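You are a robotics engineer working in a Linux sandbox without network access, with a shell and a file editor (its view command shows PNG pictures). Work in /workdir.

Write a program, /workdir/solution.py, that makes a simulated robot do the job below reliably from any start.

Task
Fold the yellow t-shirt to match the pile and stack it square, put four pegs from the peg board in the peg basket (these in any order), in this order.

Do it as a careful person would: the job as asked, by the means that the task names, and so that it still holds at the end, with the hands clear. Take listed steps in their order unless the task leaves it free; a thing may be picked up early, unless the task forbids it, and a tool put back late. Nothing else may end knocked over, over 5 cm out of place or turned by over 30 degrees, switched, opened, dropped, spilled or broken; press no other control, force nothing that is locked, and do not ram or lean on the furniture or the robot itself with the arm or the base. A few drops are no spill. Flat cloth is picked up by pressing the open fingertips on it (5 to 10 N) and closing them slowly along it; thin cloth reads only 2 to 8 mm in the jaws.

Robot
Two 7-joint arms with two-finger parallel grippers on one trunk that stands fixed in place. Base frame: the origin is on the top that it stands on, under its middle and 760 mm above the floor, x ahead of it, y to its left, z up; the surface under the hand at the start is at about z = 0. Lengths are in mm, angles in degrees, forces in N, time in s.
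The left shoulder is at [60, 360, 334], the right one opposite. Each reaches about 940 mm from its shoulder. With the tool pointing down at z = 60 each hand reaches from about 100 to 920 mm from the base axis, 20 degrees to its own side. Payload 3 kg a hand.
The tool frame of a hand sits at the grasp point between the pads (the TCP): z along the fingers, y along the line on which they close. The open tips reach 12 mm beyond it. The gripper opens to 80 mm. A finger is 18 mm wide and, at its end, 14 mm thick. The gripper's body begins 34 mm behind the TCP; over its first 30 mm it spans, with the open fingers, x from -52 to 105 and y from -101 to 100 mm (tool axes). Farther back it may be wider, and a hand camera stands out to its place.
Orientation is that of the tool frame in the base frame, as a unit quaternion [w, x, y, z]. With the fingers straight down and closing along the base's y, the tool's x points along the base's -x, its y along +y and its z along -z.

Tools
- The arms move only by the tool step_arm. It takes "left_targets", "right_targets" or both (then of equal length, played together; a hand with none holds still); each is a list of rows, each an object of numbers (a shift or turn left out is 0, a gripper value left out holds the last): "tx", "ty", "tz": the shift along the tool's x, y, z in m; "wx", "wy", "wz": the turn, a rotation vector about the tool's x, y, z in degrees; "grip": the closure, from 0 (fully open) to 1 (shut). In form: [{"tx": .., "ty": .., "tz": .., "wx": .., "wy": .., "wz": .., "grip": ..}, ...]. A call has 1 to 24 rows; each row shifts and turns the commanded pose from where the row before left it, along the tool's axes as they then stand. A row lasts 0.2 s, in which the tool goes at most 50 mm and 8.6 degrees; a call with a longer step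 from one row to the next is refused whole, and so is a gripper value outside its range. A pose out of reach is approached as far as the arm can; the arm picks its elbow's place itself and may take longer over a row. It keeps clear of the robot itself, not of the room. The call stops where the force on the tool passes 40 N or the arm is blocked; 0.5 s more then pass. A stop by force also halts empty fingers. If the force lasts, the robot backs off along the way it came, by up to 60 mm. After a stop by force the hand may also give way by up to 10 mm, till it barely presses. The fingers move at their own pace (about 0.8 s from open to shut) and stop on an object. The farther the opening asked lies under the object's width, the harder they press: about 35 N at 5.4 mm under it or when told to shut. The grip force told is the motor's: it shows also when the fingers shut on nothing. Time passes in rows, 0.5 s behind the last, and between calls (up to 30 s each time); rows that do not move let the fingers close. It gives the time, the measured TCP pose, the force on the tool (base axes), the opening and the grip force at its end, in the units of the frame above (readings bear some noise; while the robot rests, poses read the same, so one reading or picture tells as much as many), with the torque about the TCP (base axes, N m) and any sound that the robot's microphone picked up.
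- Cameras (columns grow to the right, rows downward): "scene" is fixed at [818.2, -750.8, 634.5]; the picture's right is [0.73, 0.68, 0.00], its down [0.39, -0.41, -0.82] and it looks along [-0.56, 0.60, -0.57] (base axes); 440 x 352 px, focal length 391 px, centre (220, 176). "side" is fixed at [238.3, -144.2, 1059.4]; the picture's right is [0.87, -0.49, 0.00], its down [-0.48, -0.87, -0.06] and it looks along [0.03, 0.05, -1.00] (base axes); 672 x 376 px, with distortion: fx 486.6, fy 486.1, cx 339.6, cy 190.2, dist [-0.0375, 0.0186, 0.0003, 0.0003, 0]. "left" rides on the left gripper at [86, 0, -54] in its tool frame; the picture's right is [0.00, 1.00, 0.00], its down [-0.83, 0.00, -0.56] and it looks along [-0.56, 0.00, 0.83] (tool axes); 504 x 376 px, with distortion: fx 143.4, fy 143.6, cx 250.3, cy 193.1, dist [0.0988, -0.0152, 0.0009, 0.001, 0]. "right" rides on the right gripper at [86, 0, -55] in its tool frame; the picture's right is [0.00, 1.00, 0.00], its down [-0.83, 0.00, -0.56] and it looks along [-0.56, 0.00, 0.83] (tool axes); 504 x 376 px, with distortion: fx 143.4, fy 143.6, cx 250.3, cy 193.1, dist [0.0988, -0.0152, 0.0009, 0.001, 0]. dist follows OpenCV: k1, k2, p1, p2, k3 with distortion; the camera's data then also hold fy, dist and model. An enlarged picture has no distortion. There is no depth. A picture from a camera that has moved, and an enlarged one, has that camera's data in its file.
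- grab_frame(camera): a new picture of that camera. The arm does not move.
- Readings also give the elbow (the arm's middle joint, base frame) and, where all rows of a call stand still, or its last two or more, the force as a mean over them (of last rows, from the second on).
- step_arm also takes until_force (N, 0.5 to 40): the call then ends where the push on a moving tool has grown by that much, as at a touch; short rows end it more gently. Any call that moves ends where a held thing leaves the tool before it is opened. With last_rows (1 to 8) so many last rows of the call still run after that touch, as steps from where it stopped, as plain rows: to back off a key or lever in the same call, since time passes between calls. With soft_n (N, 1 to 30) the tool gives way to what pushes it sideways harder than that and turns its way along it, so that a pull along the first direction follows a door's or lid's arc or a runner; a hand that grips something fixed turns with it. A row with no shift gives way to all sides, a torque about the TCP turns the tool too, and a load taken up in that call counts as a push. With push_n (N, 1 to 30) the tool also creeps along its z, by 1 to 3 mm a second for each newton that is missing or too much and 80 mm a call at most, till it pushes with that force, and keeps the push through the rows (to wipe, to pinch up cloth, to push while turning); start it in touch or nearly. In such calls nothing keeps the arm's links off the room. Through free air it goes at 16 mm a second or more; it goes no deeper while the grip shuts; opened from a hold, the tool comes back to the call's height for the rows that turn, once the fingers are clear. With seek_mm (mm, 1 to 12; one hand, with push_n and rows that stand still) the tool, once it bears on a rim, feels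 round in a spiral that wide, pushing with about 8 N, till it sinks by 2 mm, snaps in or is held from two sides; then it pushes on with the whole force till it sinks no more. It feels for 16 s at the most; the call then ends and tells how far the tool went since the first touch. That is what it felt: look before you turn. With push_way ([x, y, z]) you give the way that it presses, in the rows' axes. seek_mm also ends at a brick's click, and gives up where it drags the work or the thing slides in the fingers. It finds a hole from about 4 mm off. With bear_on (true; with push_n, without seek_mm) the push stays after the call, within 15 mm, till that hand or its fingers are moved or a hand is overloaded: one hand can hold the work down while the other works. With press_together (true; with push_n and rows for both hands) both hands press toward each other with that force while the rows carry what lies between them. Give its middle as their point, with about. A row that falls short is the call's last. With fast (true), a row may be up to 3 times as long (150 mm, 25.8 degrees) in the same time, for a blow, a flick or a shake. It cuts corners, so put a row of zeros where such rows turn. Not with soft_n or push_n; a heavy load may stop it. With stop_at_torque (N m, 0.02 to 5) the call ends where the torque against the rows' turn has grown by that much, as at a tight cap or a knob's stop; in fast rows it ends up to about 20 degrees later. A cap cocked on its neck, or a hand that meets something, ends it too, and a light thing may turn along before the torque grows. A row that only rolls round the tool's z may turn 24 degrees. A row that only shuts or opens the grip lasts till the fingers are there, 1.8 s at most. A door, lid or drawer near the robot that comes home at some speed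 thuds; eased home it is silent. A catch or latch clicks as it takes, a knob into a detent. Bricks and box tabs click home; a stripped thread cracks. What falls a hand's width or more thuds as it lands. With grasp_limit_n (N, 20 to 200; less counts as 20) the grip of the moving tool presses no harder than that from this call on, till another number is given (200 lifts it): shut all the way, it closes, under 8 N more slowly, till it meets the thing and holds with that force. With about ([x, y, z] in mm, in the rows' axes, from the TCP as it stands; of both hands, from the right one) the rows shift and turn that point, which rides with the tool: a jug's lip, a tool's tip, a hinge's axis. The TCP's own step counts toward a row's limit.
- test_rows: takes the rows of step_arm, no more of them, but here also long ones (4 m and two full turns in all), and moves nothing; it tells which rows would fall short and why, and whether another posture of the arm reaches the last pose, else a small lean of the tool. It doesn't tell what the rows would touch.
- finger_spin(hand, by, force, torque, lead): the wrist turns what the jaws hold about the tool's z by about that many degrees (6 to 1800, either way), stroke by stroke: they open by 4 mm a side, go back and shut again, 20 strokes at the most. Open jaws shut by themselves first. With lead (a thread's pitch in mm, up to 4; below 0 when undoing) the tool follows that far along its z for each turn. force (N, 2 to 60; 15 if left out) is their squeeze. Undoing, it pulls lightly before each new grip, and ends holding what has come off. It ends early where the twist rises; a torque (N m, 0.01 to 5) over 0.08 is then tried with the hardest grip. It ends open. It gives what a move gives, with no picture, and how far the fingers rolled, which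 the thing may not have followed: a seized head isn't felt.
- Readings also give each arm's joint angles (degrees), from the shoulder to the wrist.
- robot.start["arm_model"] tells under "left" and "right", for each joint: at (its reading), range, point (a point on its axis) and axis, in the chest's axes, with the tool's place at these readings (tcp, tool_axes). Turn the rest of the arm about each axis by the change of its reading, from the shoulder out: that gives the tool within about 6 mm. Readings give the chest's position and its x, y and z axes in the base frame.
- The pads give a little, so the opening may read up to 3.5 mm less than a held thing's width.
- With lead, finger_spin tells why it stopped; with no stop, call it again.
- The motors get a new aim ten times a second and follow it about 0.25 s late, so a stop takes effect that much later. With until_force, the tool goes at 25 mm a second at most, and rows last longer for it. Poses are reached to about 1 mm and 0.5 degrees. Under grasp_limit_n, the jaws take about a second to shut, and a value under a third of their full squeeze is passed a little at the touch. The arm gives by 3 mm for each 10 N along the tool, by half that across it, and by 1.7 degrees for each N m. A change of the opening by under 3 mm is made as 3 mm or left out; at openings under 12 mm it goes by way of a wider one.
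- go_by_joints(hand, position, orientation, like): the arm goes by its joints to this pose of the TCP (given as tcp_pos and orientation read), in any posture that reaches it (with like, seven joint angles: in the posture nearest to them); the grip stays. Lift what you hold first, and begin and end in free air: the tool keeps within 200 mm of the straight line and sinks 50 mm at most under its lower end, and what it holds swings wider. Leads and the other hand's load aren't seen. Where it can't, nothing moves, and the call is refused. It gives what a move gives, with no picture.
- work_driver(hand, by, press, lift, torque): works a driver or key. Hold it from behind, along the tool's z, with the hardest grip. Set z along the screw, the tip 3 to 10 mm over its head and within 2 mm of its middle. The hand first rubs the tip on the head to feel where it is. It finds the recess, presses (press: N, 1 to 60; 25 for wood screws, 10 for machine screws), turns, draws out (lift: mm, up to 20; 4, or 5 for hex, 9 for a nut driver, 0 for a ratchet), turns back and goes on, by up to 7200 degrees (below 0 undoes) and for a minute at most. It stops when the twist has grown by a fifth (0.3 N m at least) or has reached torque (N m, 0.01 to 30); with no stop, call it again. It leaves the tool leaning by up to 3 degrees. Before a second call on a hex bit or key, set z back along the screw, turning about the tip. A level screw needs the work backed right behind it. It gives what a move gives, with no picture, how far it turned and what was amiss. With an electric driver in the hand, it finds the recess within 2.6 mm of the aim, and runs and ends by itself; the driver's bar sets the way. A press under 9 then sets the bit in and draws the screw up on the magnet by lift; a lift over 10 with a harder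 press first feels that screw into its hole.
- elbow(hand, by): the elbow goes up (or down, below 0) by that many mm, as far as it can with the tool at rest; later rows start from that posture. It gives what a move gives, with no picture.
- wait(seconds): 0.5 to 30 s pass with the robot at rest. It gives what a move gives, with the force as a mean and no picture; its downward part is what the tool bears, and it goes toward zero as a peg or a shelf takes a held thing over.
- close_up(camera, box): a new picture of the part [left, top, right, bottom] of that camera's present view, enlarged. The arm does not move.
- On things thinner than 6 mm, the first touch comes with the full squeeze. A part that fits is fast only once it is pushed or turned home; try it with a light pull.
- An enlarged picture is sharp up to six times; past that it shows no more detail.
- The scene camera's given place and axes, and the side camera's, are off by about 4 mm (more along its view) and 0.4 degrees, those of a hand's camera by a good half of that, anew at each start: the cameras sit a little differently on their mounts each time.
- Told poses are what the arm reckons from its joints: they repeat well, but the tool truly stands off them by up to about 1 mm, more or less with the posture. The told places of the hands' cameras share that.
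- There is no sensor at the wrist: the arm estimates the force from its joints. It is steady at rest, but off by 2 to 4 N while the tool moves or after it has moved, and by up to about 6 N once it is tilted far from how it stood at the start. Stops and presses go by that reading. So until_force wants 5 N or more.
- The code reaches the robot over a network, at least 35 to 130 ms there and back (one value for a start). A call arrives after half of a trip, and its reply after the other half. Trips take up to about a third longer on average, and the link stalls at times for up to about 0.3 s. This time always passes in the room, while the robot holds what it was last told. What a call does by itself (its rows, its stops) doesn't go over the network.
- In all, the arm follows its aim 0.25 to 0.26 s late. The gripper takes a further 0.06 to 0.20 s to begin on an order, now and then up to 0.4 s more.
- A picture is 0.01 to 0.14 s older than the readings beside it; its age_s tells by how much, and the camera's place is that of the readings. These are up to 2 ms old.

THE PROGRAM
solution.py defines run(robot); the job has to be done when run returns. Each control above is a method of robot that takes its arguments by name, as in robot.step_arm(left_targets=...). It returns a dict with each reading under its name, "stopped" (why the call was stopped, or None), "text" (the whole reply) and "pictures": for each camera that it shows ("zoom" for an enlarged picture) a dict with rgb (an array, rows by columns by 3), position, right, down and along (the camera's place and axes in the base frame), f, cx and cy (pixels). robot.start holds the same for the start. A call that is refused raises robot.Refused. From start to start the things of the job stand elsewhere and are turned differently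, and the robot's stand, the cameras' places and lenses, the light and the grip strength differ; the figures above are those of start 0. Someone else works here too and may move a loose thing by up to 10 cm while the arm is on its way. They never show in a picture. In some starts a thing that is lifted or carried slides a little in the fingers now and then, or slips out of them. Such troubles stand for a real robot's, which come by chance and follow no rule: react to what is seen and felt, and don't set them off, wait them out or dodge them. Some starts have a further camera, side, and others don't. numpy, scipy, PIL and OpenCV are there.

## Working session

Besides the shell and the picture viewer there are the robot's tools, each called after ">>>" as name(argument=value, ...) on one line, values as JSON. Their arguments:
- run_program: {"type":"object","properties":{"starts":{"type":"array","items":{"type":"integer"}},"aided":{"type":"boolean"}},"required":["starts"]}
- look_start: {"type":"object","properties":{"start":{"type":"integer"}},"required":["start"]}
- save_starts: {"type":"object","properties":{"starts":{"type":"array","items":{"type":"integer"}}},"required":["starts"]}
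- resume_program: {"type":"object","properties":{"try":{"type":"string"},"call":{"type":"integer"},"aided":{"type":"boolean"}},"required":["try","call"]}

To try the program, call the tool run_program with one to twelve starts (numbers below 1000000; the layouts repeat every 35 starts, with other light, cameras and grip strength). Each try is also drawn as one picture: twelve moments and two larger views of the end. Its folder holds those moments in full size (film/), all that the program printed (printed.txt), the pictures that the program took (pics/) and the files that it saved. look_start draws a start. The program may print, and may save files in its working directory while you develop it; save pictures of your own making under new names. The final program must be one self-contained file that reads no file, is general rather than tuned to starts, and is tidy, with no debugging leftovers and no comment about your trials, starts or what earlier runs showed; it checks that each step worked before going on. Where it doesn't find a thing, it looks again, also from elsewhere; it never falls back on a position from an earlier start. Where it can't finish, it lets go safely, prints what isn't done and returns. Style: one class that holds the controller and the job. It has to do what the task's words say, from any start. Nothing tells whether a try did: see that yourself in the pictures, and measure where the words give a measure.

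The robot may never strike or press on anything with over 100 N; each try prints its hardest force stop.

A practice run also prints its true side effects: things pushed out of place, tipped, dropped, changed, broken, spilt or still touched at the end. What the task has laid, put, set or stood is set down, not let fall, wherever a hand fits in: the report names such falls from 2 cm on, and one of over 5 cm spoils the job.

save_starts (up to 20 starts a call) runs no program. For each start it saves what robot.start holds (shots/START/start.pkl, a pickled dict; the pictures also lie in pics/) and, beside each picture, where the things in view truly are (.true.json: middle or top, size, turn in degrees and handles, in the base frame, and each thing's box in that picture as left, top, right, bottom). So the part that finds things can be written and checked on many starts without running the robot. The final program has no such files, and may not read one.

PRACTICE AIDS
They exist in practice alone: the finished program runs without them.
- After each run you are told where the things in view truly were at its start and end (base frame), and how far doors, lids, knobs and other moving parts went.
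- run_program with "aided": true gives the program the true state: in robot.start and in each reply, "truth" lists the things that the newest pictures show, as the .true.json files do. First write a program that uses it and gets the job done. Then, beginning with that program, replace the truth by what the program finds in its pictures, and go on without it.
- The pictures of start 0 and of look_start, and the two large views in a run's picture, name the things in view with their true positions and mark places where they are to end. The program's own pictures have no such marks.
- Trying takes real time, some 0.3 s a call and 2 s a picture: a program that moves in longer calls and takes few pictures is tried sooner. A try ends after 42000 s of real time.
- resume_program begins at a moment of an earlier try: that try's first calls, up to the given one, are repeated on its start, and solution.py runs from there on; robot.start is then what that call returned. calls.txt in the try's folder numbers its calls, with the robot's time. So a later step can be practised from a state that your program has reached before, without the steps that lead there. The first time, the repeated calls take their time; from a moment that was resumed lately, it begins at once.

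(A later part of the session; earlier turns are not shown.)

```bash
cd /workdir; cat dev/hooks.py; cat mo3.py; cat tmp/st.py; for s in 2 5 6 7 9 13 14 16 17 20 21; do echo "== $s"; grep -E '^\S*\s*.*(lean |collar end|  stack |  spots|  shape |  pile )' runs/019_start$s/log.txt | grep -v step | cut -c1-220 | sed -E "s/\{'left.*sides/sides/"; done
```

```text
import time, pickle, traceback, sys
CHOICE = {}
def VARY(name, default): return CHOICE.get(name, default)
class Debug:
    t0 = time.time(); k = 0; truth = None; shown = (None, None, None); pic = None
    def saw(s, reply): s.truth = reply.get('truth'); s.pic = reply['pictures']['zoom']
    def show(s, *a): s.shown = a
    def blame(s):
        e = sys.exc_info(); s.note('TROUBLE', str(e[1]), '>'.join(f.name for f in traceback.extract_tb(e[2])))
    @contextlib.contextmanager
    def blaming(s):
        try: yield
        except RuntimeError: s.blame()
    def note(s, *a):
        r = s.reading
        f = lambda v: ' '.join('%.0f' % x for x in v)
        def nice(x):
            if isinstance(x, dict): return {k: nice(v) for k, v in x.items()}
            if isinstance(x, (list, tuple)): return [nice(v) for v in x]
            if isinstance(x, (np.ndarray, float, np.generic)): return np.round(x, 2 if np.max(np.abs(x*1.0)) < 2 else 1).tolist() if not isinstance(x, np.bool_) else bool(x)
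            return x
        with open('log.txt', 'a') as o:
            if a[0] == 'step':
                goals = a[-1]; fr = sys._getframe(1)
                while fr.f_code.co_name in ('play', 'go', 'travel', 'repose', 'set_jaws'): fr = fr.f_back
                print('[%4.0f|%5.1f]' % (time.time()-s.t0, r['time_s']), fr.f_code.co_name, *[x for x in a[1:-1] if x != {'fast': True} and x != {}], *['%s %s (%s) F %s w%.1f g%.0f j%d/%d' % (h[0].upper(), f(r[h+'_tcp_pos']), f(np.array(goals[h])-r[h+'_tcp_pos']), f(r[h+'_ft_force']), r[h+'_gripper_width'], r[h+'_grip_force'], *r[h+'_joint angles'][1:3]) for h in goals], file=o)
                std = tuple(k+':' for k in r)
                extra = [l for l in r['text'].split('\n') if l.strip() and not l.startswith(std) and not l.startswith(('chest', 'truth', 'stops so far'))]
                if extra or r['stopped']: print('      ', r['stopped'], str(extra)[:400], file=o)
                with open('joints.txt', 'a') as j: print(r['time_s'], r['left_joint angles'], r['right_joint angles'], file=j)
            else: print('   ', *[nice(x) for x in a], file=o)
    def thing(s, name):
        for t in s.truth or []:
            if t['name'].startswith(name) and 'centre' in t: return {k: v for k, v in t.items() if k not in ('name', 'box')}
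    def nearest_peg(s, p):
        T = [t for t in s.truth or [] if t['name'] == 'peg' and 'centre' in t]
        if T: t = min(T, key=lambda t: norm(p-t['centre'][:2])); return t['centre'], t['yaw']
    def keep(s, name, pic=None, image=None, mask=None, marks=(), **more):
        if pic is None and image is None: pic, image, mask = s.shown
        pic = pic or s.pic
        s.k += 1; name = '%02d_%s' % (s.k, name)
        pickle.dump(dict(pic=pic, truth=s.truth, mask=None if mask is None else np.packbits(mask), marks=marks, time=s.reading['time_s'], edge=s.edge, things=None if s.things is None else np.packbits(s.things), state=(s.newer, s.last, s.ease, s.shunned, s.mid), basket=s.basket, pose=dict(s.pose), **more), open(name+'.pkl', 'wb'))
        t = s.thing('yellow'); s.note('keep', name, *([t['own_corners'], t['neck'], t['lies_open'], t['top_z']] if t and 'peg' not in name and 'close' not in name and 'rech' not in name else []))
        if image is None:
            cv2.imwrite(name+'.jpg', pic['rgb'][:, :, ::-1]); return
        im = np.ascontiguousarray(np.clip(image, 0, 255).astype(np.uint8)[:, :, ::-1])
        px = lambda p: tuple(int(round(v)) for v in (np.array(p[:2])-ORIGIN)/CELL)
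        if mask is not None: cv2.drawContours(im, cv2.findContours(mask.astype(np.uint8), 0, 1)[0], -1, (255, 0, 255), 1)
        if t:
            for p, c in zip(t['own_corners']+[t['neck']], [(0,0,255),(0,0,255),(0,255,0),(0,255,0),(255,255,255)]): cv2.circle(im, px(p), 3, c, -1)
        for i, p in enumerate(marks): cv2.drawMarker(im, px(p), (255, 0, 0), i % 2, 12, 2)
        ys = GRID[mask][:, 1] if mask is not None and mask.any() else np.zeros(1)
        top = int(np.clip((1200-600-ys.mean())/2-160, 0, 280))
        cv2.imwrite(name+'.jpg', im[::-1][top:top+320, 50:360])
    def zoom(s, name, c, r=260):
        if DRY: return
        pic = s.robot.start['pictures']['scene']; P = np.array(c, float)+r*np.array([[x, y, z*.8] for x in (-1, 1) for y in (-.7, .7) for z in (-1, 1)]); uv = project(pic, P)
        h, w = pic['rgb'].shape[:2]; lo = np.clip(np.nanmin(uv, 0), 1, [w-50, h-50]); hi = np.clip(np.nanmax(uv, 0), lo+40, [w-1, h-1])
        try: s.saw(s.robot.close_up(camera='scene', box=[int(v) for v in (*lo, *hi)])); s.keep(name, s.pic)
        except s.robot.Refused as e: s.note(str(e))
    def spy(s, name, pile):
        if DRY: return
        if name == 'over': s.keep(name+'L', s.photo('left', [at(pile+[x, y], z) for x in (-200, 200) for y in (-150, 150) for z in (0, 300)]))
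        s.zoom(name, [*pile, 250 if name == 'over' else 90], 270 if name == 'over' else 150)
    def peek(s, name, hands, wanted):
        if DRY or not wanted: return
        r = s.robot.grab_frame(camera='left'); s.truth = r.get('truth'); s.keep(name+'L', r['pictures']['left'])
        if name == 'mid': s.zoom(name, [*s.span()[0], 90], 220)
    def portrait(s, pile, way):
        s.note('TRUE', s.thing('yellow'), s.thing('folded blue'))
        if DRY: return
        try:
            s.clear(left=dict(pos=at(pile+[120, -190], 170), yaw=-125, lean=(0, 0), gap=70)); s.keep('oblique', s.photo('left', [at(pile+[x, y], z) for x in (-130, 130) for y in (-130, 130) for z in (0, 90)]))
            s.clear(left=dict(pos=np.array([420, 480, 520]), yaw=-90)); s.zoom('final', [*pile, 60], 140)
        except RuntimeError: s.blame()
DRY = False
import sys,glob,cv2,numpy as np,os
# usage: mo3.py run scale columns pattern starts...   wrapped
run,sc,n,pat=sys.argv[1],float(sys.argv[2]),int(sys.argv[3]),sys.argv[4].split(','); ims=[]
for s in sys.argv[5:]:
    for f in sorted(glob.glob(f'runs/{run}_start{s}/[0-9]*.jpg')):
        k=os.path.basename(f)[:-4]
        if not any(k.split('_')[1]==p for p in pat): continue
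        im=cv2.resize(cv2.imread(f),(int(310*sc),int(320*sc)),interpolation=cv2.INTER_AREA); cv2.putText(im,f'{s} {k}',(3,12),0,.45,(0,255,0),1); ims.append(im)
while len(ims)%n: ims.append(np.zeros_like(ims[0]))
cv2.imwrite('tmp/o.jpg',np.vstack([np.hstack(ims[i:i+n]) for i in range(0,len(ims),n)]))
# stack plans in the pile's own frame, with the true pile outline
import sys,glob,pickle,numpy as np,cv2
exec(open('/workdir/src/a_geo.py').read())
run=sys.argv[1]; ims=[]; S=float(sys.argv[2])
for s in sys.argv[3:]:
  for f in sorted(glob.glob(f'runs/{run}_start{s}/*_stack.pkl')):
    d=pickle.load(open(f,'rb')); T={t['name'][:11]:t for t in d['truth'] or []}
    b=T.get('folded blue'); c,w=(np.array(b['centre'][:2]),wrap(b['yaw']-90,0,180)) if b else d['pile']
    g=c+patch((0,0),160,1/S)@axes(w); im=np.ascontiguousarray(flatten(d['pic'],66,g)[0].astype(np.uint8)[:,:,::-1])
    px=lambda p:tuple(int(x) for x in (np.array(p)+160)*S)
    cv2.rectangle(im,px((-114.5,-94.5)),px((114.5,94.5)),(255,255,255),1)
    y=T.get('yellow t-sh')
    if y:
        F=lambda p:(np.array(p[:2])-c)@axes(w).T
        for p,k in zip(y['own_corners']+[y['neck']],[(0,0,255),(0,0,255),(0,255,0),(0,255,0),(255,255,255)]): cv2.circle(im,px(F(p)),3,k,-1)
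        cv2.polylines(im,[np.array([px(F(p)) for p in y['corners']])],True,(255,0,255),1)
        print(s,'hem',[[*F(p).round().astype(int).tolist(),int(p[2])] for p in y['own_corners'][:2]],'neck',F(y['neck']).round(),y['neck'][2],'corners',[[*F(p).round().astype(int).tolist(),int(p[2])] for p in y['corners']],'top',y['top_z'])
    im=np.ascontiguousarray(im[::-1]); cv2.putText(im,s+' '+f[-12:-10],(4,16),0,.55,(0,255,0),1); ims.append(im)
while len(ims)%4: ims.append(np.zeros_like(ims[0]))
cv2.imwrite('tmp/o.jpg',np.vstack([np.hstack(ims[i:i+4]) for i in range(0,len(ims),4)]))
== 2
    shape [389.1, -23.0] -10.4 [420.6, 180.9] out 6.6
    spots sides [60.2, -65.5] ends [-208.6, -213.3] far 219.7 length 430.7
    pile [398.0, 305.0] 0.0 [200.0, 166.7] {'centre': [391.0, 307.0, 41.0], 'size': [189.0, 229.0, 21.0], 'yaw': 89.0, 'tilt': 0, 'foot_top_z': [31.0, 52.0]}
    shape [479.4, -39.9] -11.4 [205.3, 178.6] out 8.3
    spots sides [69.6, -74.4] ends [-99.5, -102.1] far 108.9 length 209.7
    lean 10 low 42.0 hangs [229.4, 232.1] near -103.4
    collar end [88.0, 82.0]
    stack [6.7, 8.1] 2.5 [218.2, 195.8] edges 18.7 out [13.2, 15.2] red 2308.0 17.1
    shape [390.4, -24.6] -10.6 [421.9, 175.7] out 4.0
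    spots sides [64.6, -67.4] ends [-217.5, -212.8] far 215.9 length 431.1
    pile [397.8, 305.6] -0.5 [200.0, 166.6] {'centre': [391.0, 307.0, 41.0], 'size': [189.0, 229.0, 21.0], 'yaw': 89.0, 'tilt': 0, 'foot_top_z': [31.0, 52.0]}
    shape [477.6, -41.5] -8.1 [204.6, 175.7] out 3.4
    spots sides [70.6, -73.4] ends [-94.3, -104.8] far 107.7 length 207.3
    lean 10 low 42.0 hangs [223.1, 233.5] near -102.2
    collar end [90.0, 72.0]
    stack [12.3, 3.6] 5.5 [218.4, 187.6] edges 24.6 out [11.4, 12.3] red 2808.0 6.8
== 5
    shape [385.4, -34.1] -7.7 [431.6, 181.3] out 3.6
    spots sides [65.4, -66.6] ends [-220.6, -216.0] far 221.1 length 439.4
    pile [434.9, 278.6] 26.0 [201.1, 171.6] {'centre': [431.0, 279.0, 41.0], 'size': [189.0, 229.0, 21.0], 'yaw': 117.0, 'tilt': 0, 'foot_top_z': [31.0, 52.0]}
    shape [474.6, -49.1] -8.7 [212.3, 181.7] out 2.9
    spots sides [72.0, -72.0] ends [-107.4, -103.6] far 112.5 length 218.0
    lean 0 low 42.0 hangs [240.9, 237.2] near -107.5
    collar end [88.0, 92.0]
    stack [27.7, -4.7] 2.0 [219.5, 179.3] edges 33.1 out [9.3, 10.5] red 2136.0 1.02
    shape [399.5, -41.6] -7.7 [421.4, 189.4] out 6.2
    spots sides [64.4, -67.6] ends [-214.4, -215.8] far 220.9 length 436.0
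    pile [434.7, 278.7] 26.0 [201.2, 171.3] {'centre': [431.0, 279.0, 41.0], 'size': [189.0, 229.0, 21.0], 'yaw': 117.0, 'tilt': 0, 'foot_top_z': [31.0, 52.0]}
    shape [486.5, -56.1] -7.2 [210.1, 188.5] out 4.4
    spots sides [71.7, -72.3] ends [-104.5, -103.9] far 113.6 length 217.8
    lean 0 low 42.0 hangs [239.0, 238.5] near -107.4
    collar end [106.0, 100.0]
    stack [1.02, -0.77] -6.5 [223.3, 204.4] edges 22.9 out [9.4, 11.8] red 2424.0 9.3
== 6
    shape [389.2, -36.8] -10.2 [418.5, 187.1] out 7.2
    spots sides [65.8, -66.2] ends [-215.0, -209.0] far 221.5 length 433.5
    pile [434.9, 321.3] 19.0 [201.3, 168.7] {'centre': [432.0, 319.0, 41.0], 'size': [189.0, 229.0, 21.0], 'yaw': 108.0, 'tilt': 0, 'foot_top_z': [31.0, 52.0]}
    shape [481.4, -54.0] -10.2 [217.5, 180.5] out 4.7
    spots sides [73.2, -70.8] ends [-110.3, -101.2] far 117.5 length 223.2
    lean 0 low 42.0 hangs [248.7, 239.6] near -110.1
    collar end [118.0, 86.0]
    stack [1.8, 5.5] 1.0 [231.2, 203.7] edges 17.3 out [7.9, 11.5] red 2760.0 5.3
== 7
    shape [389.2, -25.3] -8.6 [424.2, 179.7] out 12.4
    spots sides [69.1, -61.4] ends [-218.3, -216.1] far 219.6 length 436.8
    pile [440.3, 294.3] -25.5 [203.5, 168.3] {'centre': [437.0, 296.0, 41.0], 'size': [189.0, 229.0, 21.0], 'yaw': 63.0, 'tilt': 0, 'foot_top_z': [31.0, 52.0]}
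    shape [481.1, -38.2] -8.1 [200.5, 180.6] out 7.0
    spots sides [74.0, -69.8] ends [-100.4, -92.9] far 106.8 length 203.4
    lean 0 low 42.0 hangs [228.1, 220.6] near -100.2
    collar end [92.0, 100.0]
    stack [21.5, -9.1] -6.0 [204.5, 184.3] edges 41.4 out [13.7, 14.0] red 2072.0 5.5
    shape [402.0, -25.6] -8.2 [423.5, 175.4] out 6.8
    spots sides [64.5, -67.5] ends [-215.6, -213.1] far 219.8 length 434.1
    pile [440.3, 294.5] -26.0 [203.4, 168.2] {'centre': [437.0, 296.0, 41.0], 'size': [189.0, 229.0, 21.0], 'yaw': 63.0, 'tilt': 0, 'foot_top_z': [31.0, 52.0]}
    shape [496.3, -39.6] -7.7 [213.7, 176.4] out 4.0
    spots sides [71.2, -72.8] ends [-105.0, -105.9] far 115.8 length 221.3
    lean 0 low 42.0 hangs [241.8, 242.8] near -109.2
    collar end [86.0, 80.0]
    stack [20.5, 4.4] -1.5 [224.8, 174.5] edges 23.1 out [8.0, 10.1] red 2296.0 4.1
== 9
    shape [384.0, 32.1] -2.5 [416.5, 179.1] out 4.9
    spots sides [64.7, -67.3] ends [-213.2, -203.5] far 214.6 length 422.9
    pile [322.0, 380.9] -16.0 [200.8, 165.4] {'centre': [320.0, 387.0, 41.0], 'size': [189.0, 229.0, 21.0], 'yaw': 73.0, 'tilt': 0, 'foot_top_z': [31.0, 52.0]}
    shape [467.7, 28.8] -1.99 [223.7, 177.5] out 2.8
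    spots sides [71.8, -72.2] ends [-112.1, -109.3] far 118.5 length 229.2
    lean 45 low 42.0 hangs [251.5, 248.8] near -113.1
    collar end [108.0, 102.0]
    stack [-2.8, -4.4] -3.5 [227.0, 190.8] edges 14.6 out [7.3, 14.0] red 3012.0 16.6
== 13
    shape [403.2, -18.3] -10.0 [424.9, 180.6] out 4.9
    spots sides [65.5, -66.5] ends [-212.6, -217.3] far 219.6 length 434.6
    pile [422.5, 292.3] -29.5 [201.0, 166.5] {'centre': [420.0, 294.0, 41.0], 'size': [189.0, 229.0, 21.0], 'yaw': 60.0, 'tilt': 0, 'foot_top_z': [31.0, 52.0]}
    shape [495.5, -34.6] -10.5 [227.3, 180.1] out 5.2
    spots sides [73.1, -70.9] ends [-115.5, -111.2] far 119.9 length 233.3
    lean 0 low 42.0 hangs [256.4, 252.1] near -115.1
    collar end [112.0, 98.0]
    stack [-2.7, 7.1] 0.5 [225.9, 211.5] edges 21.8 out [7.1, 15.6] red 3044.0 7.8
    shape [396.6, -25.9] -11.2 [421.2, 188.5] out 4.9
    spots sides [65.8, -66.2] ends [-213.4, -214.9] far 220.5 length 434.6
    pile [423.0, 291.8] -29.5 [201.3, 167.0] {'centre': [420.0, 294.0, 41.0], 'size': [189.0, 229.0, 21.0], 'yaw': 60.0, 'tilt': 0, 'foot_top_z': [31.0, 52.0]}
    shape [487.8, -47.9] -10.2 [217.3, 183.2] out 6.5
    spots sides [73.8, -70.2] ends [-106.3, -107.5] far 119.4 length 226.3
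    lean 0 low 42.0 hangs [246.8, 247.9] near -111.7
== 14
    shape [384.3, -66.7] -12.5 [404.9, 177.2] out 5.2
    spots sides [66.1, -65.9] ends [-208.3, -203.9] far 210.0 length 416.1
    pile [402.6, 282.0] -6.5 [203.1, 172.6] {'centre': [401.0, 284.0, 41.0], 'size': [189.0, 229.0, 21.0], 'yaw': 84.0, 'tilt': 0, 'foot_top_z': [31.0, 52.0]}
    shape [467.5, -84.9] -12.5 [209.6, 173.3] out 4.7
    spots sides [72.8, -71.2] ends [-103.7, -97.1] far 110.7 length 211.1
    lean 5 low 42.0 hangs [235.4, 228.8] near -104.0
    collar end [88.0, 80.0]
    stack [0.4, 2.6] 1.5 [227.4, 189.8] edges 8.5 out [5.6, 12.0] red 2804.0 6.0
== 16
    shape [382.4, -29.3] -13.0 [408.3, 180.2] out 9.1
    spots sides [58.8, -65.9] ends [-218.9, -201.7] far 213.3 length 423.6
    pile [368.1, 277.1] -12.5 [204.1, 171.2] {'centre': [365.0, 277.0, 41.0], 'size': [189.0, 229.0, 21.0], 'yaw': 78.0, 'tilt': 0, 'foot_top_z': [31.0, 52.0]}
    shape [460.0, -47.7] -10.0 [210.4, 183.4] out 5.8
    spots sides [73.4, -70.6] ends [-109.2, -97.9] far 116.0 length 219.5
    lean 10 low 42.0 hangs [246.1, 234.9] near -108.3
    collar end [92.0, 92.0]
    stack [22.7, -1.0] -4.5 [223.3, 183.2] edges 30.6 out [13.6, 8.0] red 2492.0 1.93
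    shape [399.9, -41.4] -10.0 [422.7, 181.3] out 6.3
    spots sides [64.4, -67.6] ends [-213.7, -213.2] far 222.7 length 436.2
    pile [368.3, 276.9] -12.5 [204.2, 171.3] {'centre': [366.0, 277.0, 41.0], 'size': [189.0, 229.0, 21.0], 'yaw': 78.0, 'tilt': 0, 'foot_top_z': [31.0, 52.0]}
    shape [488.2, -57.5] -10.5 [205.5, 184.9] out 5.2
    spots sides [71.0, -73.0] ends [-98.3, -105.4] far 113.0 length 214.9
    lean 10 low 42.0 hangs [232.4, 239.4] near -105.9
    collar end [96.0, 86.0]
    stack [28.6, 4.3] -0.5 [214.9, 181.7] edges 33.9 out [17.0, 7.2] red 2532.0 3.3
== 17
    shape [393.8, 16.7] 1.05 [420.1, 181.2] out 9.9
    spots sides [59.6, -72.4] ends [-212.8, -215.2] far 220.2 length 434.2
    pile [367.5, 390.0] 10.0 [202.5, 168.7] {'centre': [363.0, 386.0, 41.0], 'size': [189.0, 229.0, 21.0], 'yaw': 100.0, 'tilt': 0, 'foot_top_z': [31.0, 52.0]}
    shape [481.2, 21.8] 2.5 [204.3, 184.9] out 6.7
    spots sides [71.2, -72.8] ends [-98.3, -102.7] far 113.9 length 214.5
    lean 20 low 42.0 hangs [233.3, 237.7] near -105.7
    collar end [96.0, 88.0]
    stack [8.1, 7.0] -1.0 [225.5, 187.0] edges 10.5 out [11.8, 6.5] red 2940.0 5.2
== 20
    shape [397.2, -29.7] -10.5 [423.7, 171.2] out 13.9
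    spots sides [62.9, -69.1] ends [-218.0, -211.9] far 220.4 length 435.3
    pile [430.4, 317.6] -8.0 [201.0, 166.8] {'centre': [427.0, 318.0, 41.0], 'size': [189.0, 229.0, 21.0], 'yaw': 81.0, 'tilt': 0, 'foot_top_z': [31.0, 52.0]}
    shape [486.0, -45.3] -9.5 [207.8, 175.3] out 10.3
    spots sides [71.8, -67.5] ends [-105.1, -100.7] far 110.6 length 213.6
    lean 0 low 42.0 hangs [236.8, 232.4] near -105.3
    collar end [88.0, 72.0]
    stack [11.0, 4.1] -5.5 [224.8, 168.9] edges 22.8 out [8.0, 7.9] red 2928.0 7.4
    shape [392.1, -27.1] -10.2 [423.2, 178.5] out 6.3
    spots sides [61.7, -70.3] ends [-212.6, -213.8] far 220.7 length 433.9
    pile [430.6, 316.8] -8.0 [201.2, 166.8] {'centre': [427.0, 318.0, 41.0], 'size': [189.0, 229.0, 21.0], 'yaw': 81.0, 'tilt': 0, 'foot_top_z': [31.0, 52.0]}
    shape [480.7, -45.9] -11.7 [207.1, 179.1] out 5.5
    spots sides [73.3, -68.3] ends [-105.1, -100.5] far 112.1 length 215.0
    lean 0 low 42.0 hangs [238.3, 233.7] near -106.0
    collar end [80.0, 94.0]
    stack [26.7, -7.6] 0.0 [205.9, 173.6] edges 35.8 out [13.6, 8.5] red 1936.0 0.04
== 21
    shape [412.1, 12.2] 4.6 [425.1, 176.3] out 10.1
    spots sides [63.3, -68.7] ends [-214.1, -216.4] far 219.8 length 435.0
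    pile [383.7, 377.8] 17.5 [202.3, 169.0] {'centre': [378.0, 377.0, 41.0], 'size': [189.0, 229.0, 21.0], 'yaw': 107.0, 'tilt': 0, 'foot_top_z': [31.0, 52.0]}
    shape [504.1, 17.7] 5.1 [209.4, 179.1] out 8.5
    spots sides [70.7, -73.3] ends [-98.5, -107.1] far 113.7 length 216.5
    lean 15 low 42.0 hangs [233.1, 241.8] near -106.7
    collar end [68.0, 86.0]
    stack [14.2, -7.6] 7.5 [221.7, 173.7] edges 28.0 out [15.1, 16.4] red 2748.0 1.38
    shape [398.7, 2.3] 2.7 [424.1, 182.0] out 9.8
    spots sides [59.2, -71.3] ends [-218.3, -216.5] far 220.7 length 438.1
    pile [383.9, 377.8] 18.0 [202.6, 169.2] {'centre': [378.0, 377.0, 41.0], 'size': [189.0, 229.0, 21.0], 'yaw': 107.0, 'tilt': 0, 'foot_top_z': [31.0, 52.0]}
    shape [489.1, 7.4] 3.2 [210.6, 185.1] out 3.8
    spots sides [72.1, -71.9] ends [-105.5, -103.3] far 111.2 length 215.6
    lean 10 low 42.0 hangs [237.7, 235.5] near -106.3
    collar end [78.0, 94.0]
    stack [19.6, -3.9] 5.5 [218.3, 182.0] edges 31.6 out [13.7, 13.4] red 2196.0 7.8
```

```bash
cd /workdir; python3 tmp/st.py 019 1.0 2 5 7 16 20 21 6 9 13 14 17
```

```text
2 hem [[-34, -41, 53], [-15, 110, 35]] neck [-102.  -13.] 54.0 corners [[-103, 71, 63], [-91, -82, 65], [113, -82, 83], [104, 92, 53]] top 98.0
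2 hem [[-41, -47, 56], [-40, 63, 61]] neck [-99.  -1.] 53.0 corners [[-102, 78, 56], [-99, -57, 55], [124, -77, 80], [110, 88, 83]] top 93.0
5 hem [[-34, -59, 53], [-18, 38, 54]] neck [-85.  -6.] 53.0 corners [[-68, 83, 59], [-71, -94, 55], [120, -91, 83], [120, 76, 81]] top 107.0
5 hem [[-26, -108, 13], [-27, 48, 62]] neck [-108.   34.] 54.0 corners [[-109, 89, 49], [-113, -89, 66], [96, -92, 66], [118, 84, 70]] top 98.0
7 hem [[-61, -48, 55], [-36, 30, 61]] neck [-80.   1.] 53.0 corners [[-87, -78, 57], [108, -80, 73], [114, 77, 96], [-53, 87, 57]] top 109.0
7 hem [[-28, -39, 59], [-39, 48, 56]] neck [-93.   3.] 54.0 corners [[-99, -72, 60], [127, -80, 76], [111, 89, 61], [-75, 90, 71]] top 101.0
16 hem [[-37, -63, 56], [-5, 57, 53]] neck [-91.   6.] 53.0 corners [[-69, -89, 60], [111, -94, 74], [138, 82, 80], [-76, 81, 61]] top 100.0
16 hem [[-35, -40, 56], [-32, 50, 61]] neck [-79.   8.] 53.0 corners [[-54, -88, 58], [126, -88, 58], [126, 86, 89], [-73, 97, 55]] top 95.0
20 hem [[-49, -29, 56], [-35, 45, 57]] neck [-101.   18.] 53.0 corners [[-97, -70, 53], [116, -78, 84], [112, 79, 86], [-99, 87, 69]] top 97.0
20 hem [[-45, -33, 57], [-29, 30, 56]] neck [-78. -11.] 53.0 corners [[-75, -93, 56], [124, -83, 76], [116, 75, 103], [-64, 68, 55]] top 110.0
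21 hem [[-44, -59, 55], [-57, 29, 53]] neck [-90. -38.] 53.0 corners [[-108, 49, 58], [-89, -94, 51], [127, -81, 72], [111, 88, 78]] top 90.0
21 hem [[-32, -22, 62], [-30, 48, 55]] neck [-90. -18.] 53.0 corners [[-85, 67, 59], [-60, -101, 50], [126, -79, 82], [123, 85, 82]] top 94.0
6 hem [[-26, -68, 55], [-32, 105, 37]] neck [-121.   -9.] 46.0 corners [[-112, 95, 42], [-99, -95, 43], [122, -80, 83], [108, 86, 77]] top 94.0
9 hem [[-36, -70, 55], [-45, 44, 54]] neck [-123.   26.] 36.0 corners [[-100, -109, 43], [110, -87, 63], [108, 82, 75], [-125, 83, 40]] top 96.0
13 hem [[-42, -80, 55], [6, 102, 12]] neck [-122.  -16.] 18.0 corners [[-132, -89, 36], [108, -89, 64], [98, 91, 69], [-131, 101, 43]] top 89.0
14 hem [[-50, -52, 60], [-41, 88, 66]] neck [-117.    8.] 51.0 corners [[-105, -90, 47], [103, -85, 65], [106, 83, 65], [-98, 96, 48]] top 95.0
17 hem [[-46, -31, 56], [-47, 52, 56]] neck [-104.   -0.] 53.0 corners [[-93, 104, 49], [-99, -77, 59], [108, -88, 77], [114, 88, 70]] top 96.0
```

View /workdir/tmp/o.jpg

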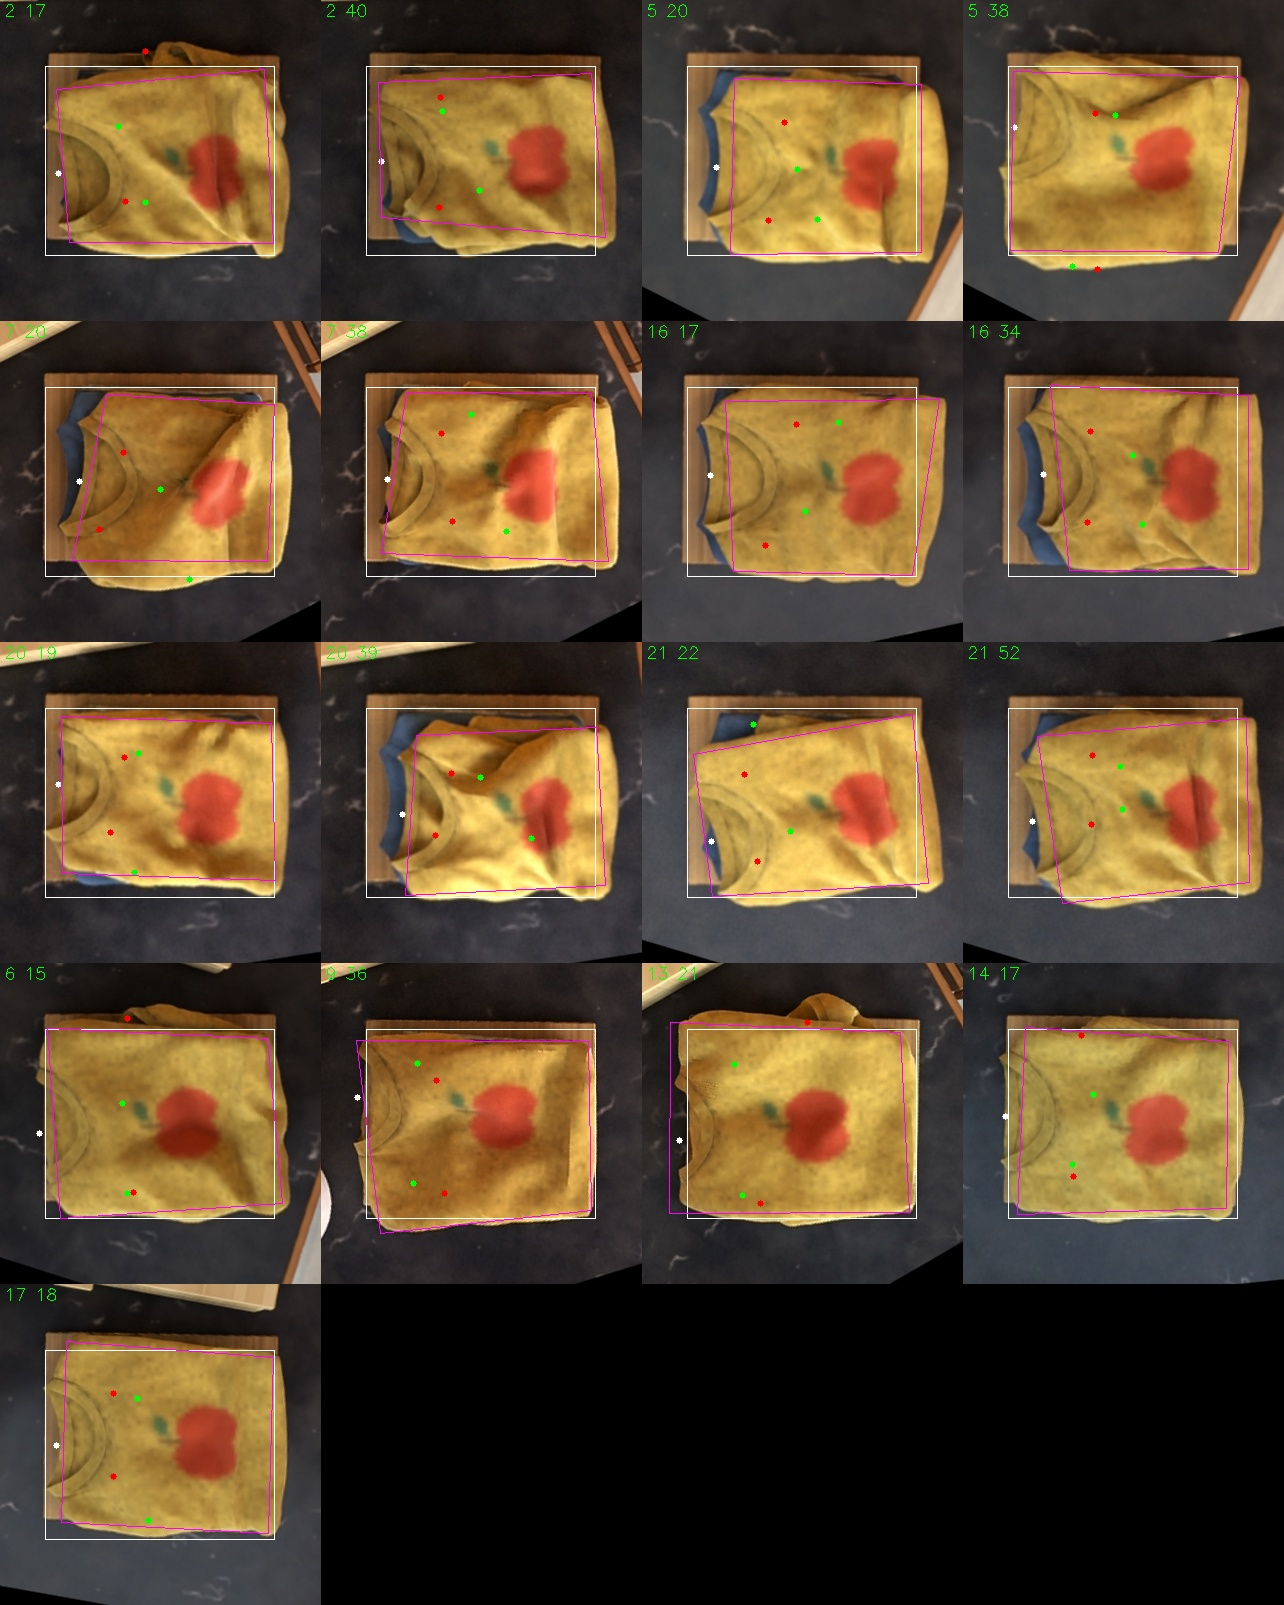

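```bash
cd /workdir; cat tmp/t23.py; python3 mo3.py 019 0.8 6 'hang' 2 5 7 16 20 21 6 9 13 14 17; for s in 2 5 7 16 20 21 6 9 13 14 17; do echo "== $s"; grep -E 'keep .*_(packet|hang|halfl|stack) |lift_packet|lean ' runs/019_start$s/log.txt | cut -c1-200; done | head -70
```

```text
import sys,glob,pickle,numpy as np,cv2
exec(open('/workdir/src/a_geo.py').read())
run=sys.argv[1]; ims=[]; S=1.0
for s in sys.argv[2:]:
  fs=sorted(glob.glob(f'runs/{run}_start{s}/*_half?.pkl'))
  b={t['name'][:11]:t for t in pickle.load(open(sorted(glob.glob(f'runs/{run}_start{s}/*_stack.pkl'))[0],'rb'))['truth']}['folded blue']
  c,w=np.array(b['centre'][:2]),wrap(b['yaw']-90,0,180)
  for f in fs:
    d=pickle.load(open(f,'rb')); y={t['name'][:11]:t for t in d['truth'] or []}.get('yellow t-sh')
    g=c+(patch((0,0),105,1/S)+(-100,60 if f[-5]=='l' else -60))@axes(w); im=np.ascontiguousarray(flatten(d['pic'],60,g)[0].astype(np.uint8)[:,:,::-1])
    m=sample(np.unpackbits(d['mask'])[:X.size].reshape(X.shape),g)>.5
    cv2.drawContours(im,cv2.findContours(m.astype(np.uint8),0,1)[0],-1,(255,0,255),1)
    if y: print(s,f[-12:-4],((y['neck'][:2]-c)@axes(w).T).round(),y['neck'][2],end=' | ')
    im=np.ascontiguousarray(im[::-1]); cv2.putText(im,s+' '+f[-12:-4],(4,16),0,.45,(0,255,0),1); ims.append(im)
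while len(ims)%6: ims.append(np.zeros_like(ims[0]))
cv2.imwrite('tmp/o.jpg',np.vstack([np.hstack(ims[i:i+6]) for i in range(0,len(ims),6)]))
== 2
    keep 13_packet [[563.0, -61.0, 17.0], [571.0, -16.0, 27.0], [513.0, -44.0, 16.0], [496.0, -80.0, 13.0]] [584.0, -58.0, 2.0] 0.26 57.0
[2970|180.0] lift_packet 8 L 489 28 295 (1 0 2) F 0 2 0 w4.9 g26 j1/18 R 460 -112 293 (-0 1 4) F -1 0 0 w7.4 g26 j-10/10
    keep 14_hang [[493.0, -78.0, 107.0], [523.0, 15.0, 112.0], [495.0, -19.0, 125.0], [472.0, -81.0, 152.0]] [461.0, -41.0, 72.0] 0.1 302.0
    lean 10 low 42.0 hangs [229.4, 232.1] near -103.4
    keep 15_halfl [[355.0, 269.0, 53.0], [375.0, 415.0, 40.0], [348.0, 344.0, 53.0], [371.0, 267.0, 60.0]] [269.0, 294.0, 41.0] 0.23 188.0
    keep 17_stack [[356.0, 267.0, 53.0], [378.0, 417.0, 35.0], [350.0, 342.0, 53.0], [376.0, 266.0, 62.0]] [289.0, 296.0, 54.0] 0.3 98.0
    keep 36_packet [[570.0, -91.0, 12.0], [570.0, -23.0, 17.0], [519.0, 1.0, 8.0], [499.0, -78.0, 13.0]] [582.0, -55.0, 2.0] 0.26 52.0
[7648|531.3] lift_packet 8 L 490 29 293 (-1 -1 1) F 1 1 -1 w6.2 g26 j2/42 R 459 -113 292 (-0 0 2) F -1 0 -2 w8.2 g18 j-10/-1
    keep 37_hang [[484.0, -80.0, 100.0], [496.0, 14.0, 111.0], [478.0, 13.0, 139.0], [476.0, -67.0, 154.0]] [456.0, -27.0, 72.0] 0.08 304.0
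    lean 10 low 42.0 hangs [223.1, 233.5] near -102.2
    keep 38_halfl [[347.0, 258.0, 53.0], [342.0, 371.0, 58.0], [333.0, 358.0, 69.0], [379.0, 278.0, 58.0]] [273.0, 309.0, 49.0] 0.19 186.0
    keep 40_stack [[349.0, 261.0, 56.0], [352.0, 371.0, 61.0], [353.0, 357.0, 73.0], [389.0, 278.0, 63.0]] [292.0, 308.0, 53.0] 0.27 93.0
== 5
    keep 16_packet [[565.0, -92.0, 7.0], [564.0, -44.0, 14.0], [522.0, -67.0, 9.0], [482.0, -93.0, 13.0]] [582.0, -65.0, 2.0] 0.27 47.0
[3627|240.0] lift_packet 9 L 475 24 302 (-0 -0 3) F 1 0 -0 w7.0 g27 j0/20 R 455 -119 303 (1 -0 2) F -1 2 1 w7.0 g28 j-15/-38
    keep 17_hang [[485.0, -100.0, 117.0], [495.0, -18.0, 117.0], [481.0, -60.0, 142.0], [462.0, -98.0, 188.0]] [468.0, -56.0, 83.0] 0.09 308.0
    lean 0 low 42.0 hangs [240.9, 237.2] near -107.5
    keep 18_halfl [[424.0, 213.0, 53.0], [396.0, 303.0, 53.0], [431.0, 270.0, 56.0], [459.0, 231.0, 77.0]] [349.0, 235.0, 53.0] 0.18 189.0
    keep 20_stack [[428.0, 211.0, 53.0], [398.0, 305.0, 54.0], [431.0, 269.0, 56.0], [471.0, 234.0, 74.0]] [358.0, 235.0, 53.0] 0.28 107.0
    keep 34_packet [[587.0, -90.0, 5.0], [588.0, -29.0, 5.0], [543.0, -13.0, 19.0], [505.0, -119.0, 10.0]] [590.0, -64.0, 2.0] 0.27 40.0
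[6133|440.9] lift_packet 9 L 487 15 303 (0 0 2) F 1 1 -0 w6.5 g27 j2/20 R 471 -126 303 (-1 -1 2) F 1 0 -1 w2.2 g27 j-13/-39
    keep 35_hang [[485.0, -153.0, 94.0], [500.0, -10.0, 114.0], [495.0, -1.0, 154.0], [469.0, -142.0, 124.0]] [458.0, -27.0, 77.0] 0.11 305.0
    lean 0 low 42.0 hangs [239.0, 238.5] near -107.4
    keep 36_halfl [[451.0, 177.0, 12.0], [384.0, 307.0, 57.0], [400.0, 314.0, 66.0], [422.0, 158.0, 55.0]] [313.0, 257.0, 52.0] 0.23 184.0
    keep 38_stack [[457.0, 171.0, 13.0], [385.0, 309.0, 62.0], [404.0, 316.0, 67.0], [434.0, 162.0, 54.0]] [319.0, 260.0, 54.0] 0.32 98.0
== 7
    keep 16_packet [[583.0, -57.0, 7.0], [565.0, -31.0, 22.0], [515.0, -46.0, 8.0], [443.0, -117.0, 38.0]] [583.0, -57.0, 2.0] 0.26 50.0
[4028|244.4] lift_packet 8 L 488 36 288 (-1 -1 3) F -1 1 0 w6.1 g41 j1/32 R 474 -109 289 (1 1 1) F -1 0 0 w6.8 g10 j-8/19
    keep 17_hang [[484.0, -75.0, 95.0], [497.0, -8.0, 95.0], [476.0, -41.0, 155.0], [494.0, -130.0, 214.0]] [480.0, -37.0, 76.0] 0.09 297.0
    lean 0 low 42.0 hangs [228.1, 220.6] near -100.2
    keep 18_halfl [[359.0, 289.0, 53.0], [417.0, 339.0, 60.0], [426.0, 295.0, 66.0], [406.0, 205.0, 88.0]] [357.0, 347.0, 53.0] 0.19 182.0
    keep 20_stack [[361.0, 281.0, 55.0], [418.0, 339.0, 61.0], [434.0, 289.0, 67.0], [419.0, 196.0, 58.0]] [366.0, 333.0, 53.0] 0.26 109.0
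    keep 34_packet [[576.0, -62.0, 5.0], [586.0, -41.0, 9.0], [532.0, 14.0, 15.0], [501.0, -91.0, 18.0]] [604.0, -59.0, 2.0] 0.26 42.0
[7115|495.4] lift_packet 9 L 498 33 306 (-0 -2 2) F 0 0 0 w5.8 g41 j1/40 R 478 -110 307 (-0 -1 1) F 1 2 -1 w6.5 g41 j-8/17
    keep 35_hang [[503.0, -76.0, 125.0], [513.0, 2.0, 122.0], [512.0, 22.0, 175.0], [493.0, -98.0, 194.0]] [485.0, -33.0, 83.0] 0.09 313.0
    lean 0 low 42.0 hangs [241.8, 242.8] near -109.2
    keep 36_halfl [[388.0, 277.0, 53.0], [423.0, 362.0, 53.0], [441.0, 371.0, 76.0], [419.0, 248.0, 78.0]] [355.0, 344.0, 53.0] 0.18 189.0
    keep 38_stack [[394.0, 274.0, 59.0], [424.0, 357.0, 56.0], [459.0, 360.0, 76.0], [437.0, 240.0, 69.0]] [355.0, 341.0, 54.0] 0.28 101.0
== 16
    keep 13_packet [[536.0, -87.0, 23.0], [535.0, -43.0, 19.0], [467.0, 10.0, 9.0], [478.0, -79.0, 17.0]] [570.0, -60.0, 2.0] 0.27 50.0
[3061|193.0] lift_packet 9 L 460 26 305 (1 -0 2) F -1 0 0 w6.1 g44 j-3/44 R 445 -117 305 (1 1 2) F -2 2 -1 w5.3 g44 j-13/0
    keep 14_hang [[477.0, -103.0, 125.0], [492.0, -16.0, 130.0], [463.0, 15.0, 200.0], [455.0, -86.0, 182.0]] [457.0, -51.0, 78.0] 0.1 308.0
    lean 10 low 42.0 hangs [246.1, 234.9] near -108.3
    keep 15_halfl [[313.0, 223.0, 57.0], [365.0, 331.0, 53.0], [386.0, 334.0, 89.0], [361.0, 245.0, 59.0]] [268.0, 306.0, 53.0] 0.19 188.0
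    keep 17_stack [[316.0, 223.0, 56.0], [372.0, 334.0, 53.0], [413.0, 328.0, 84.0], [362.0, 247.0, 60.0]] [277.0, 302.0, 53.0] 0.28 100.0
    keep 30_packet [[580.0, -100.0, 6.0], [592.0, -45.0, 4.0], [519.0, -34.0, 20.0], [506.0, -101.0, 15.0]] [593.0, -66.0, 4.0] 0.27 48.0
[6116|413.4] lift_packet 9 L 498 13 299 (1 -1 3) F -0 0 -2 w6.7 g44 j6/52 R 466 -127 301 (-0 0 1) F -1 2 -1 w7.0 g15 j-12/24
    keep 31_hang [[496.0, -95.0, 114.0], [517.0, -22.0, 119.0], [506.0, -33.0, 180.0], [489.0, -103.0, 181.0]] [486.0, -46.0, 94.0] 0.09 308.0
    lean 10 low 42.0 hangs [232.4, 239.4] near -105.9
    keep 32_halfl [[322.0, 247.0, 54.0], [344.0, 332.0, 60.0], [381.0, 301.0, 63.0], [373.0, 231.0, 63.0]] [281.0, 303.0, 53.0] 0.17 188.0
    keep 34_stack [[323.0, 245.0, 56.0], [345.0, 333.0, 61.0], [381.0, 301.0, 57.0], [376.0, 231.0, 61.0]] [290.0, 301.0, 53.0] 0.27 95.0
== 20
    keep 15_packet [[583.0, -73.0, 4.0], [587.0, -37.0, 6.0], [536.0, -10.0, 9.0], [504.0, -132.0, 16.0]] [589.0, -62.0, 2.0] 0.25 43.0
[3971|246.2] lift_packet 10 L 490 26 298 (0 -1 3) F -1 1 0 w7.0 g17 j5/74 R 472 -111 298 (-1 -0 3) F -1 1 -2 w7.6 g9 j-9/13
    keep 16_hang [[492.0, -70.0, 104.0], [500.0, -6.0, 111.0], [486.0, 3.0, 153.0], [472.0, -121.0, 148.0]] [464.0, -28.0, 80.0] 0.08 307.0
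    lean 0 low 42.0 hangs [236.8, 232.4] near -105.3
    keep 17_halfl [[372.0, 298.0, 53.0], [399.0, 367.0, 56.0], [408.0, 370.0, 63.0], [389.0, 254.0, 63.0]] [317.0, 350.0, 53.0] 0.18 190.0
    keep 19_stack [[374.0, 297.0, 56.0], [399.0, 368.0, 57.0], [413.0, 370.0, 69.0], [391.0, 253.0, 67.0]] [330.0, 352.0, 53.0] 0.27 97.0
    keep 35_packet [[578.0, -73.0, 5.0], [582.0, -45.0, 5.0], [533.0, -16.0, 19.0], [444.0, -75.0, 17.0]] [581.0, -73.0, 2.0] 0.26 41.0
[7006|503.1] lift_packet 9 L 486 28 299 (1 -0 3) F -0 0 -3 w6.7 g25 j1/58 R 464 -111 299 (-1 -1 3) F -1 0 -2 w7.6 g25 j-10/11
    keep 36_hang [[478.0, -75.0, 108.0], [496.0, -16.0, 112.0], [491.0, -8.0, 148.0], [474.0, -82.0, 232.0]] [466.0, -56.0, 89.0] 0.09 306.0
    lean 0 low 42.0 hangs [238.3, 233.7] near -106.0
    keep 37_halfl [[374.0, 296.0, 53.0], [401.0, 351.0, 56.0], [429.0, 344.0, 60.0], [430.0, 281.0, 113.0]] [338.0, 323.0, 53.0] 0.16 187.0
    keep 39_stack [[377.0, 293.0, 57.0], [403.0, 352.0, 56.0], [430.0, 343.0, 62.0], [471.0, 275.0, 75.0]] [348.0, 319.0, 53.0] 0.25 110.0
== 21
    keep 18_packet [[607.0, -15.0, 6.0], [598.0, 44.0, 13.0], [531.0, 113.0, 11.0], [545.0, -7.0, 23.0]] [609.0, 22.0, 2.0] 0.26 43.0
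[4753|308.4] lift_packet 9 L 496 89 302 (-1 -2 2) F -3 -1 -2 w6.4 g28 j-3/1 R 499 -56 301 (1 -0 3) F -1 0 -2 w6.4 g37 j0/2
    keep 19_hang [[526.0, -33.0, 109.0], [515.0, 50.0, 109.0], [511.0, 102.0, 135.0], [513.0, -10.0, 157.0]] [488.0, -3.0, 79.0] 0.09 308.0
    lean 15 low 42.0 hangs [233.1, 241.8] near -106.7
```

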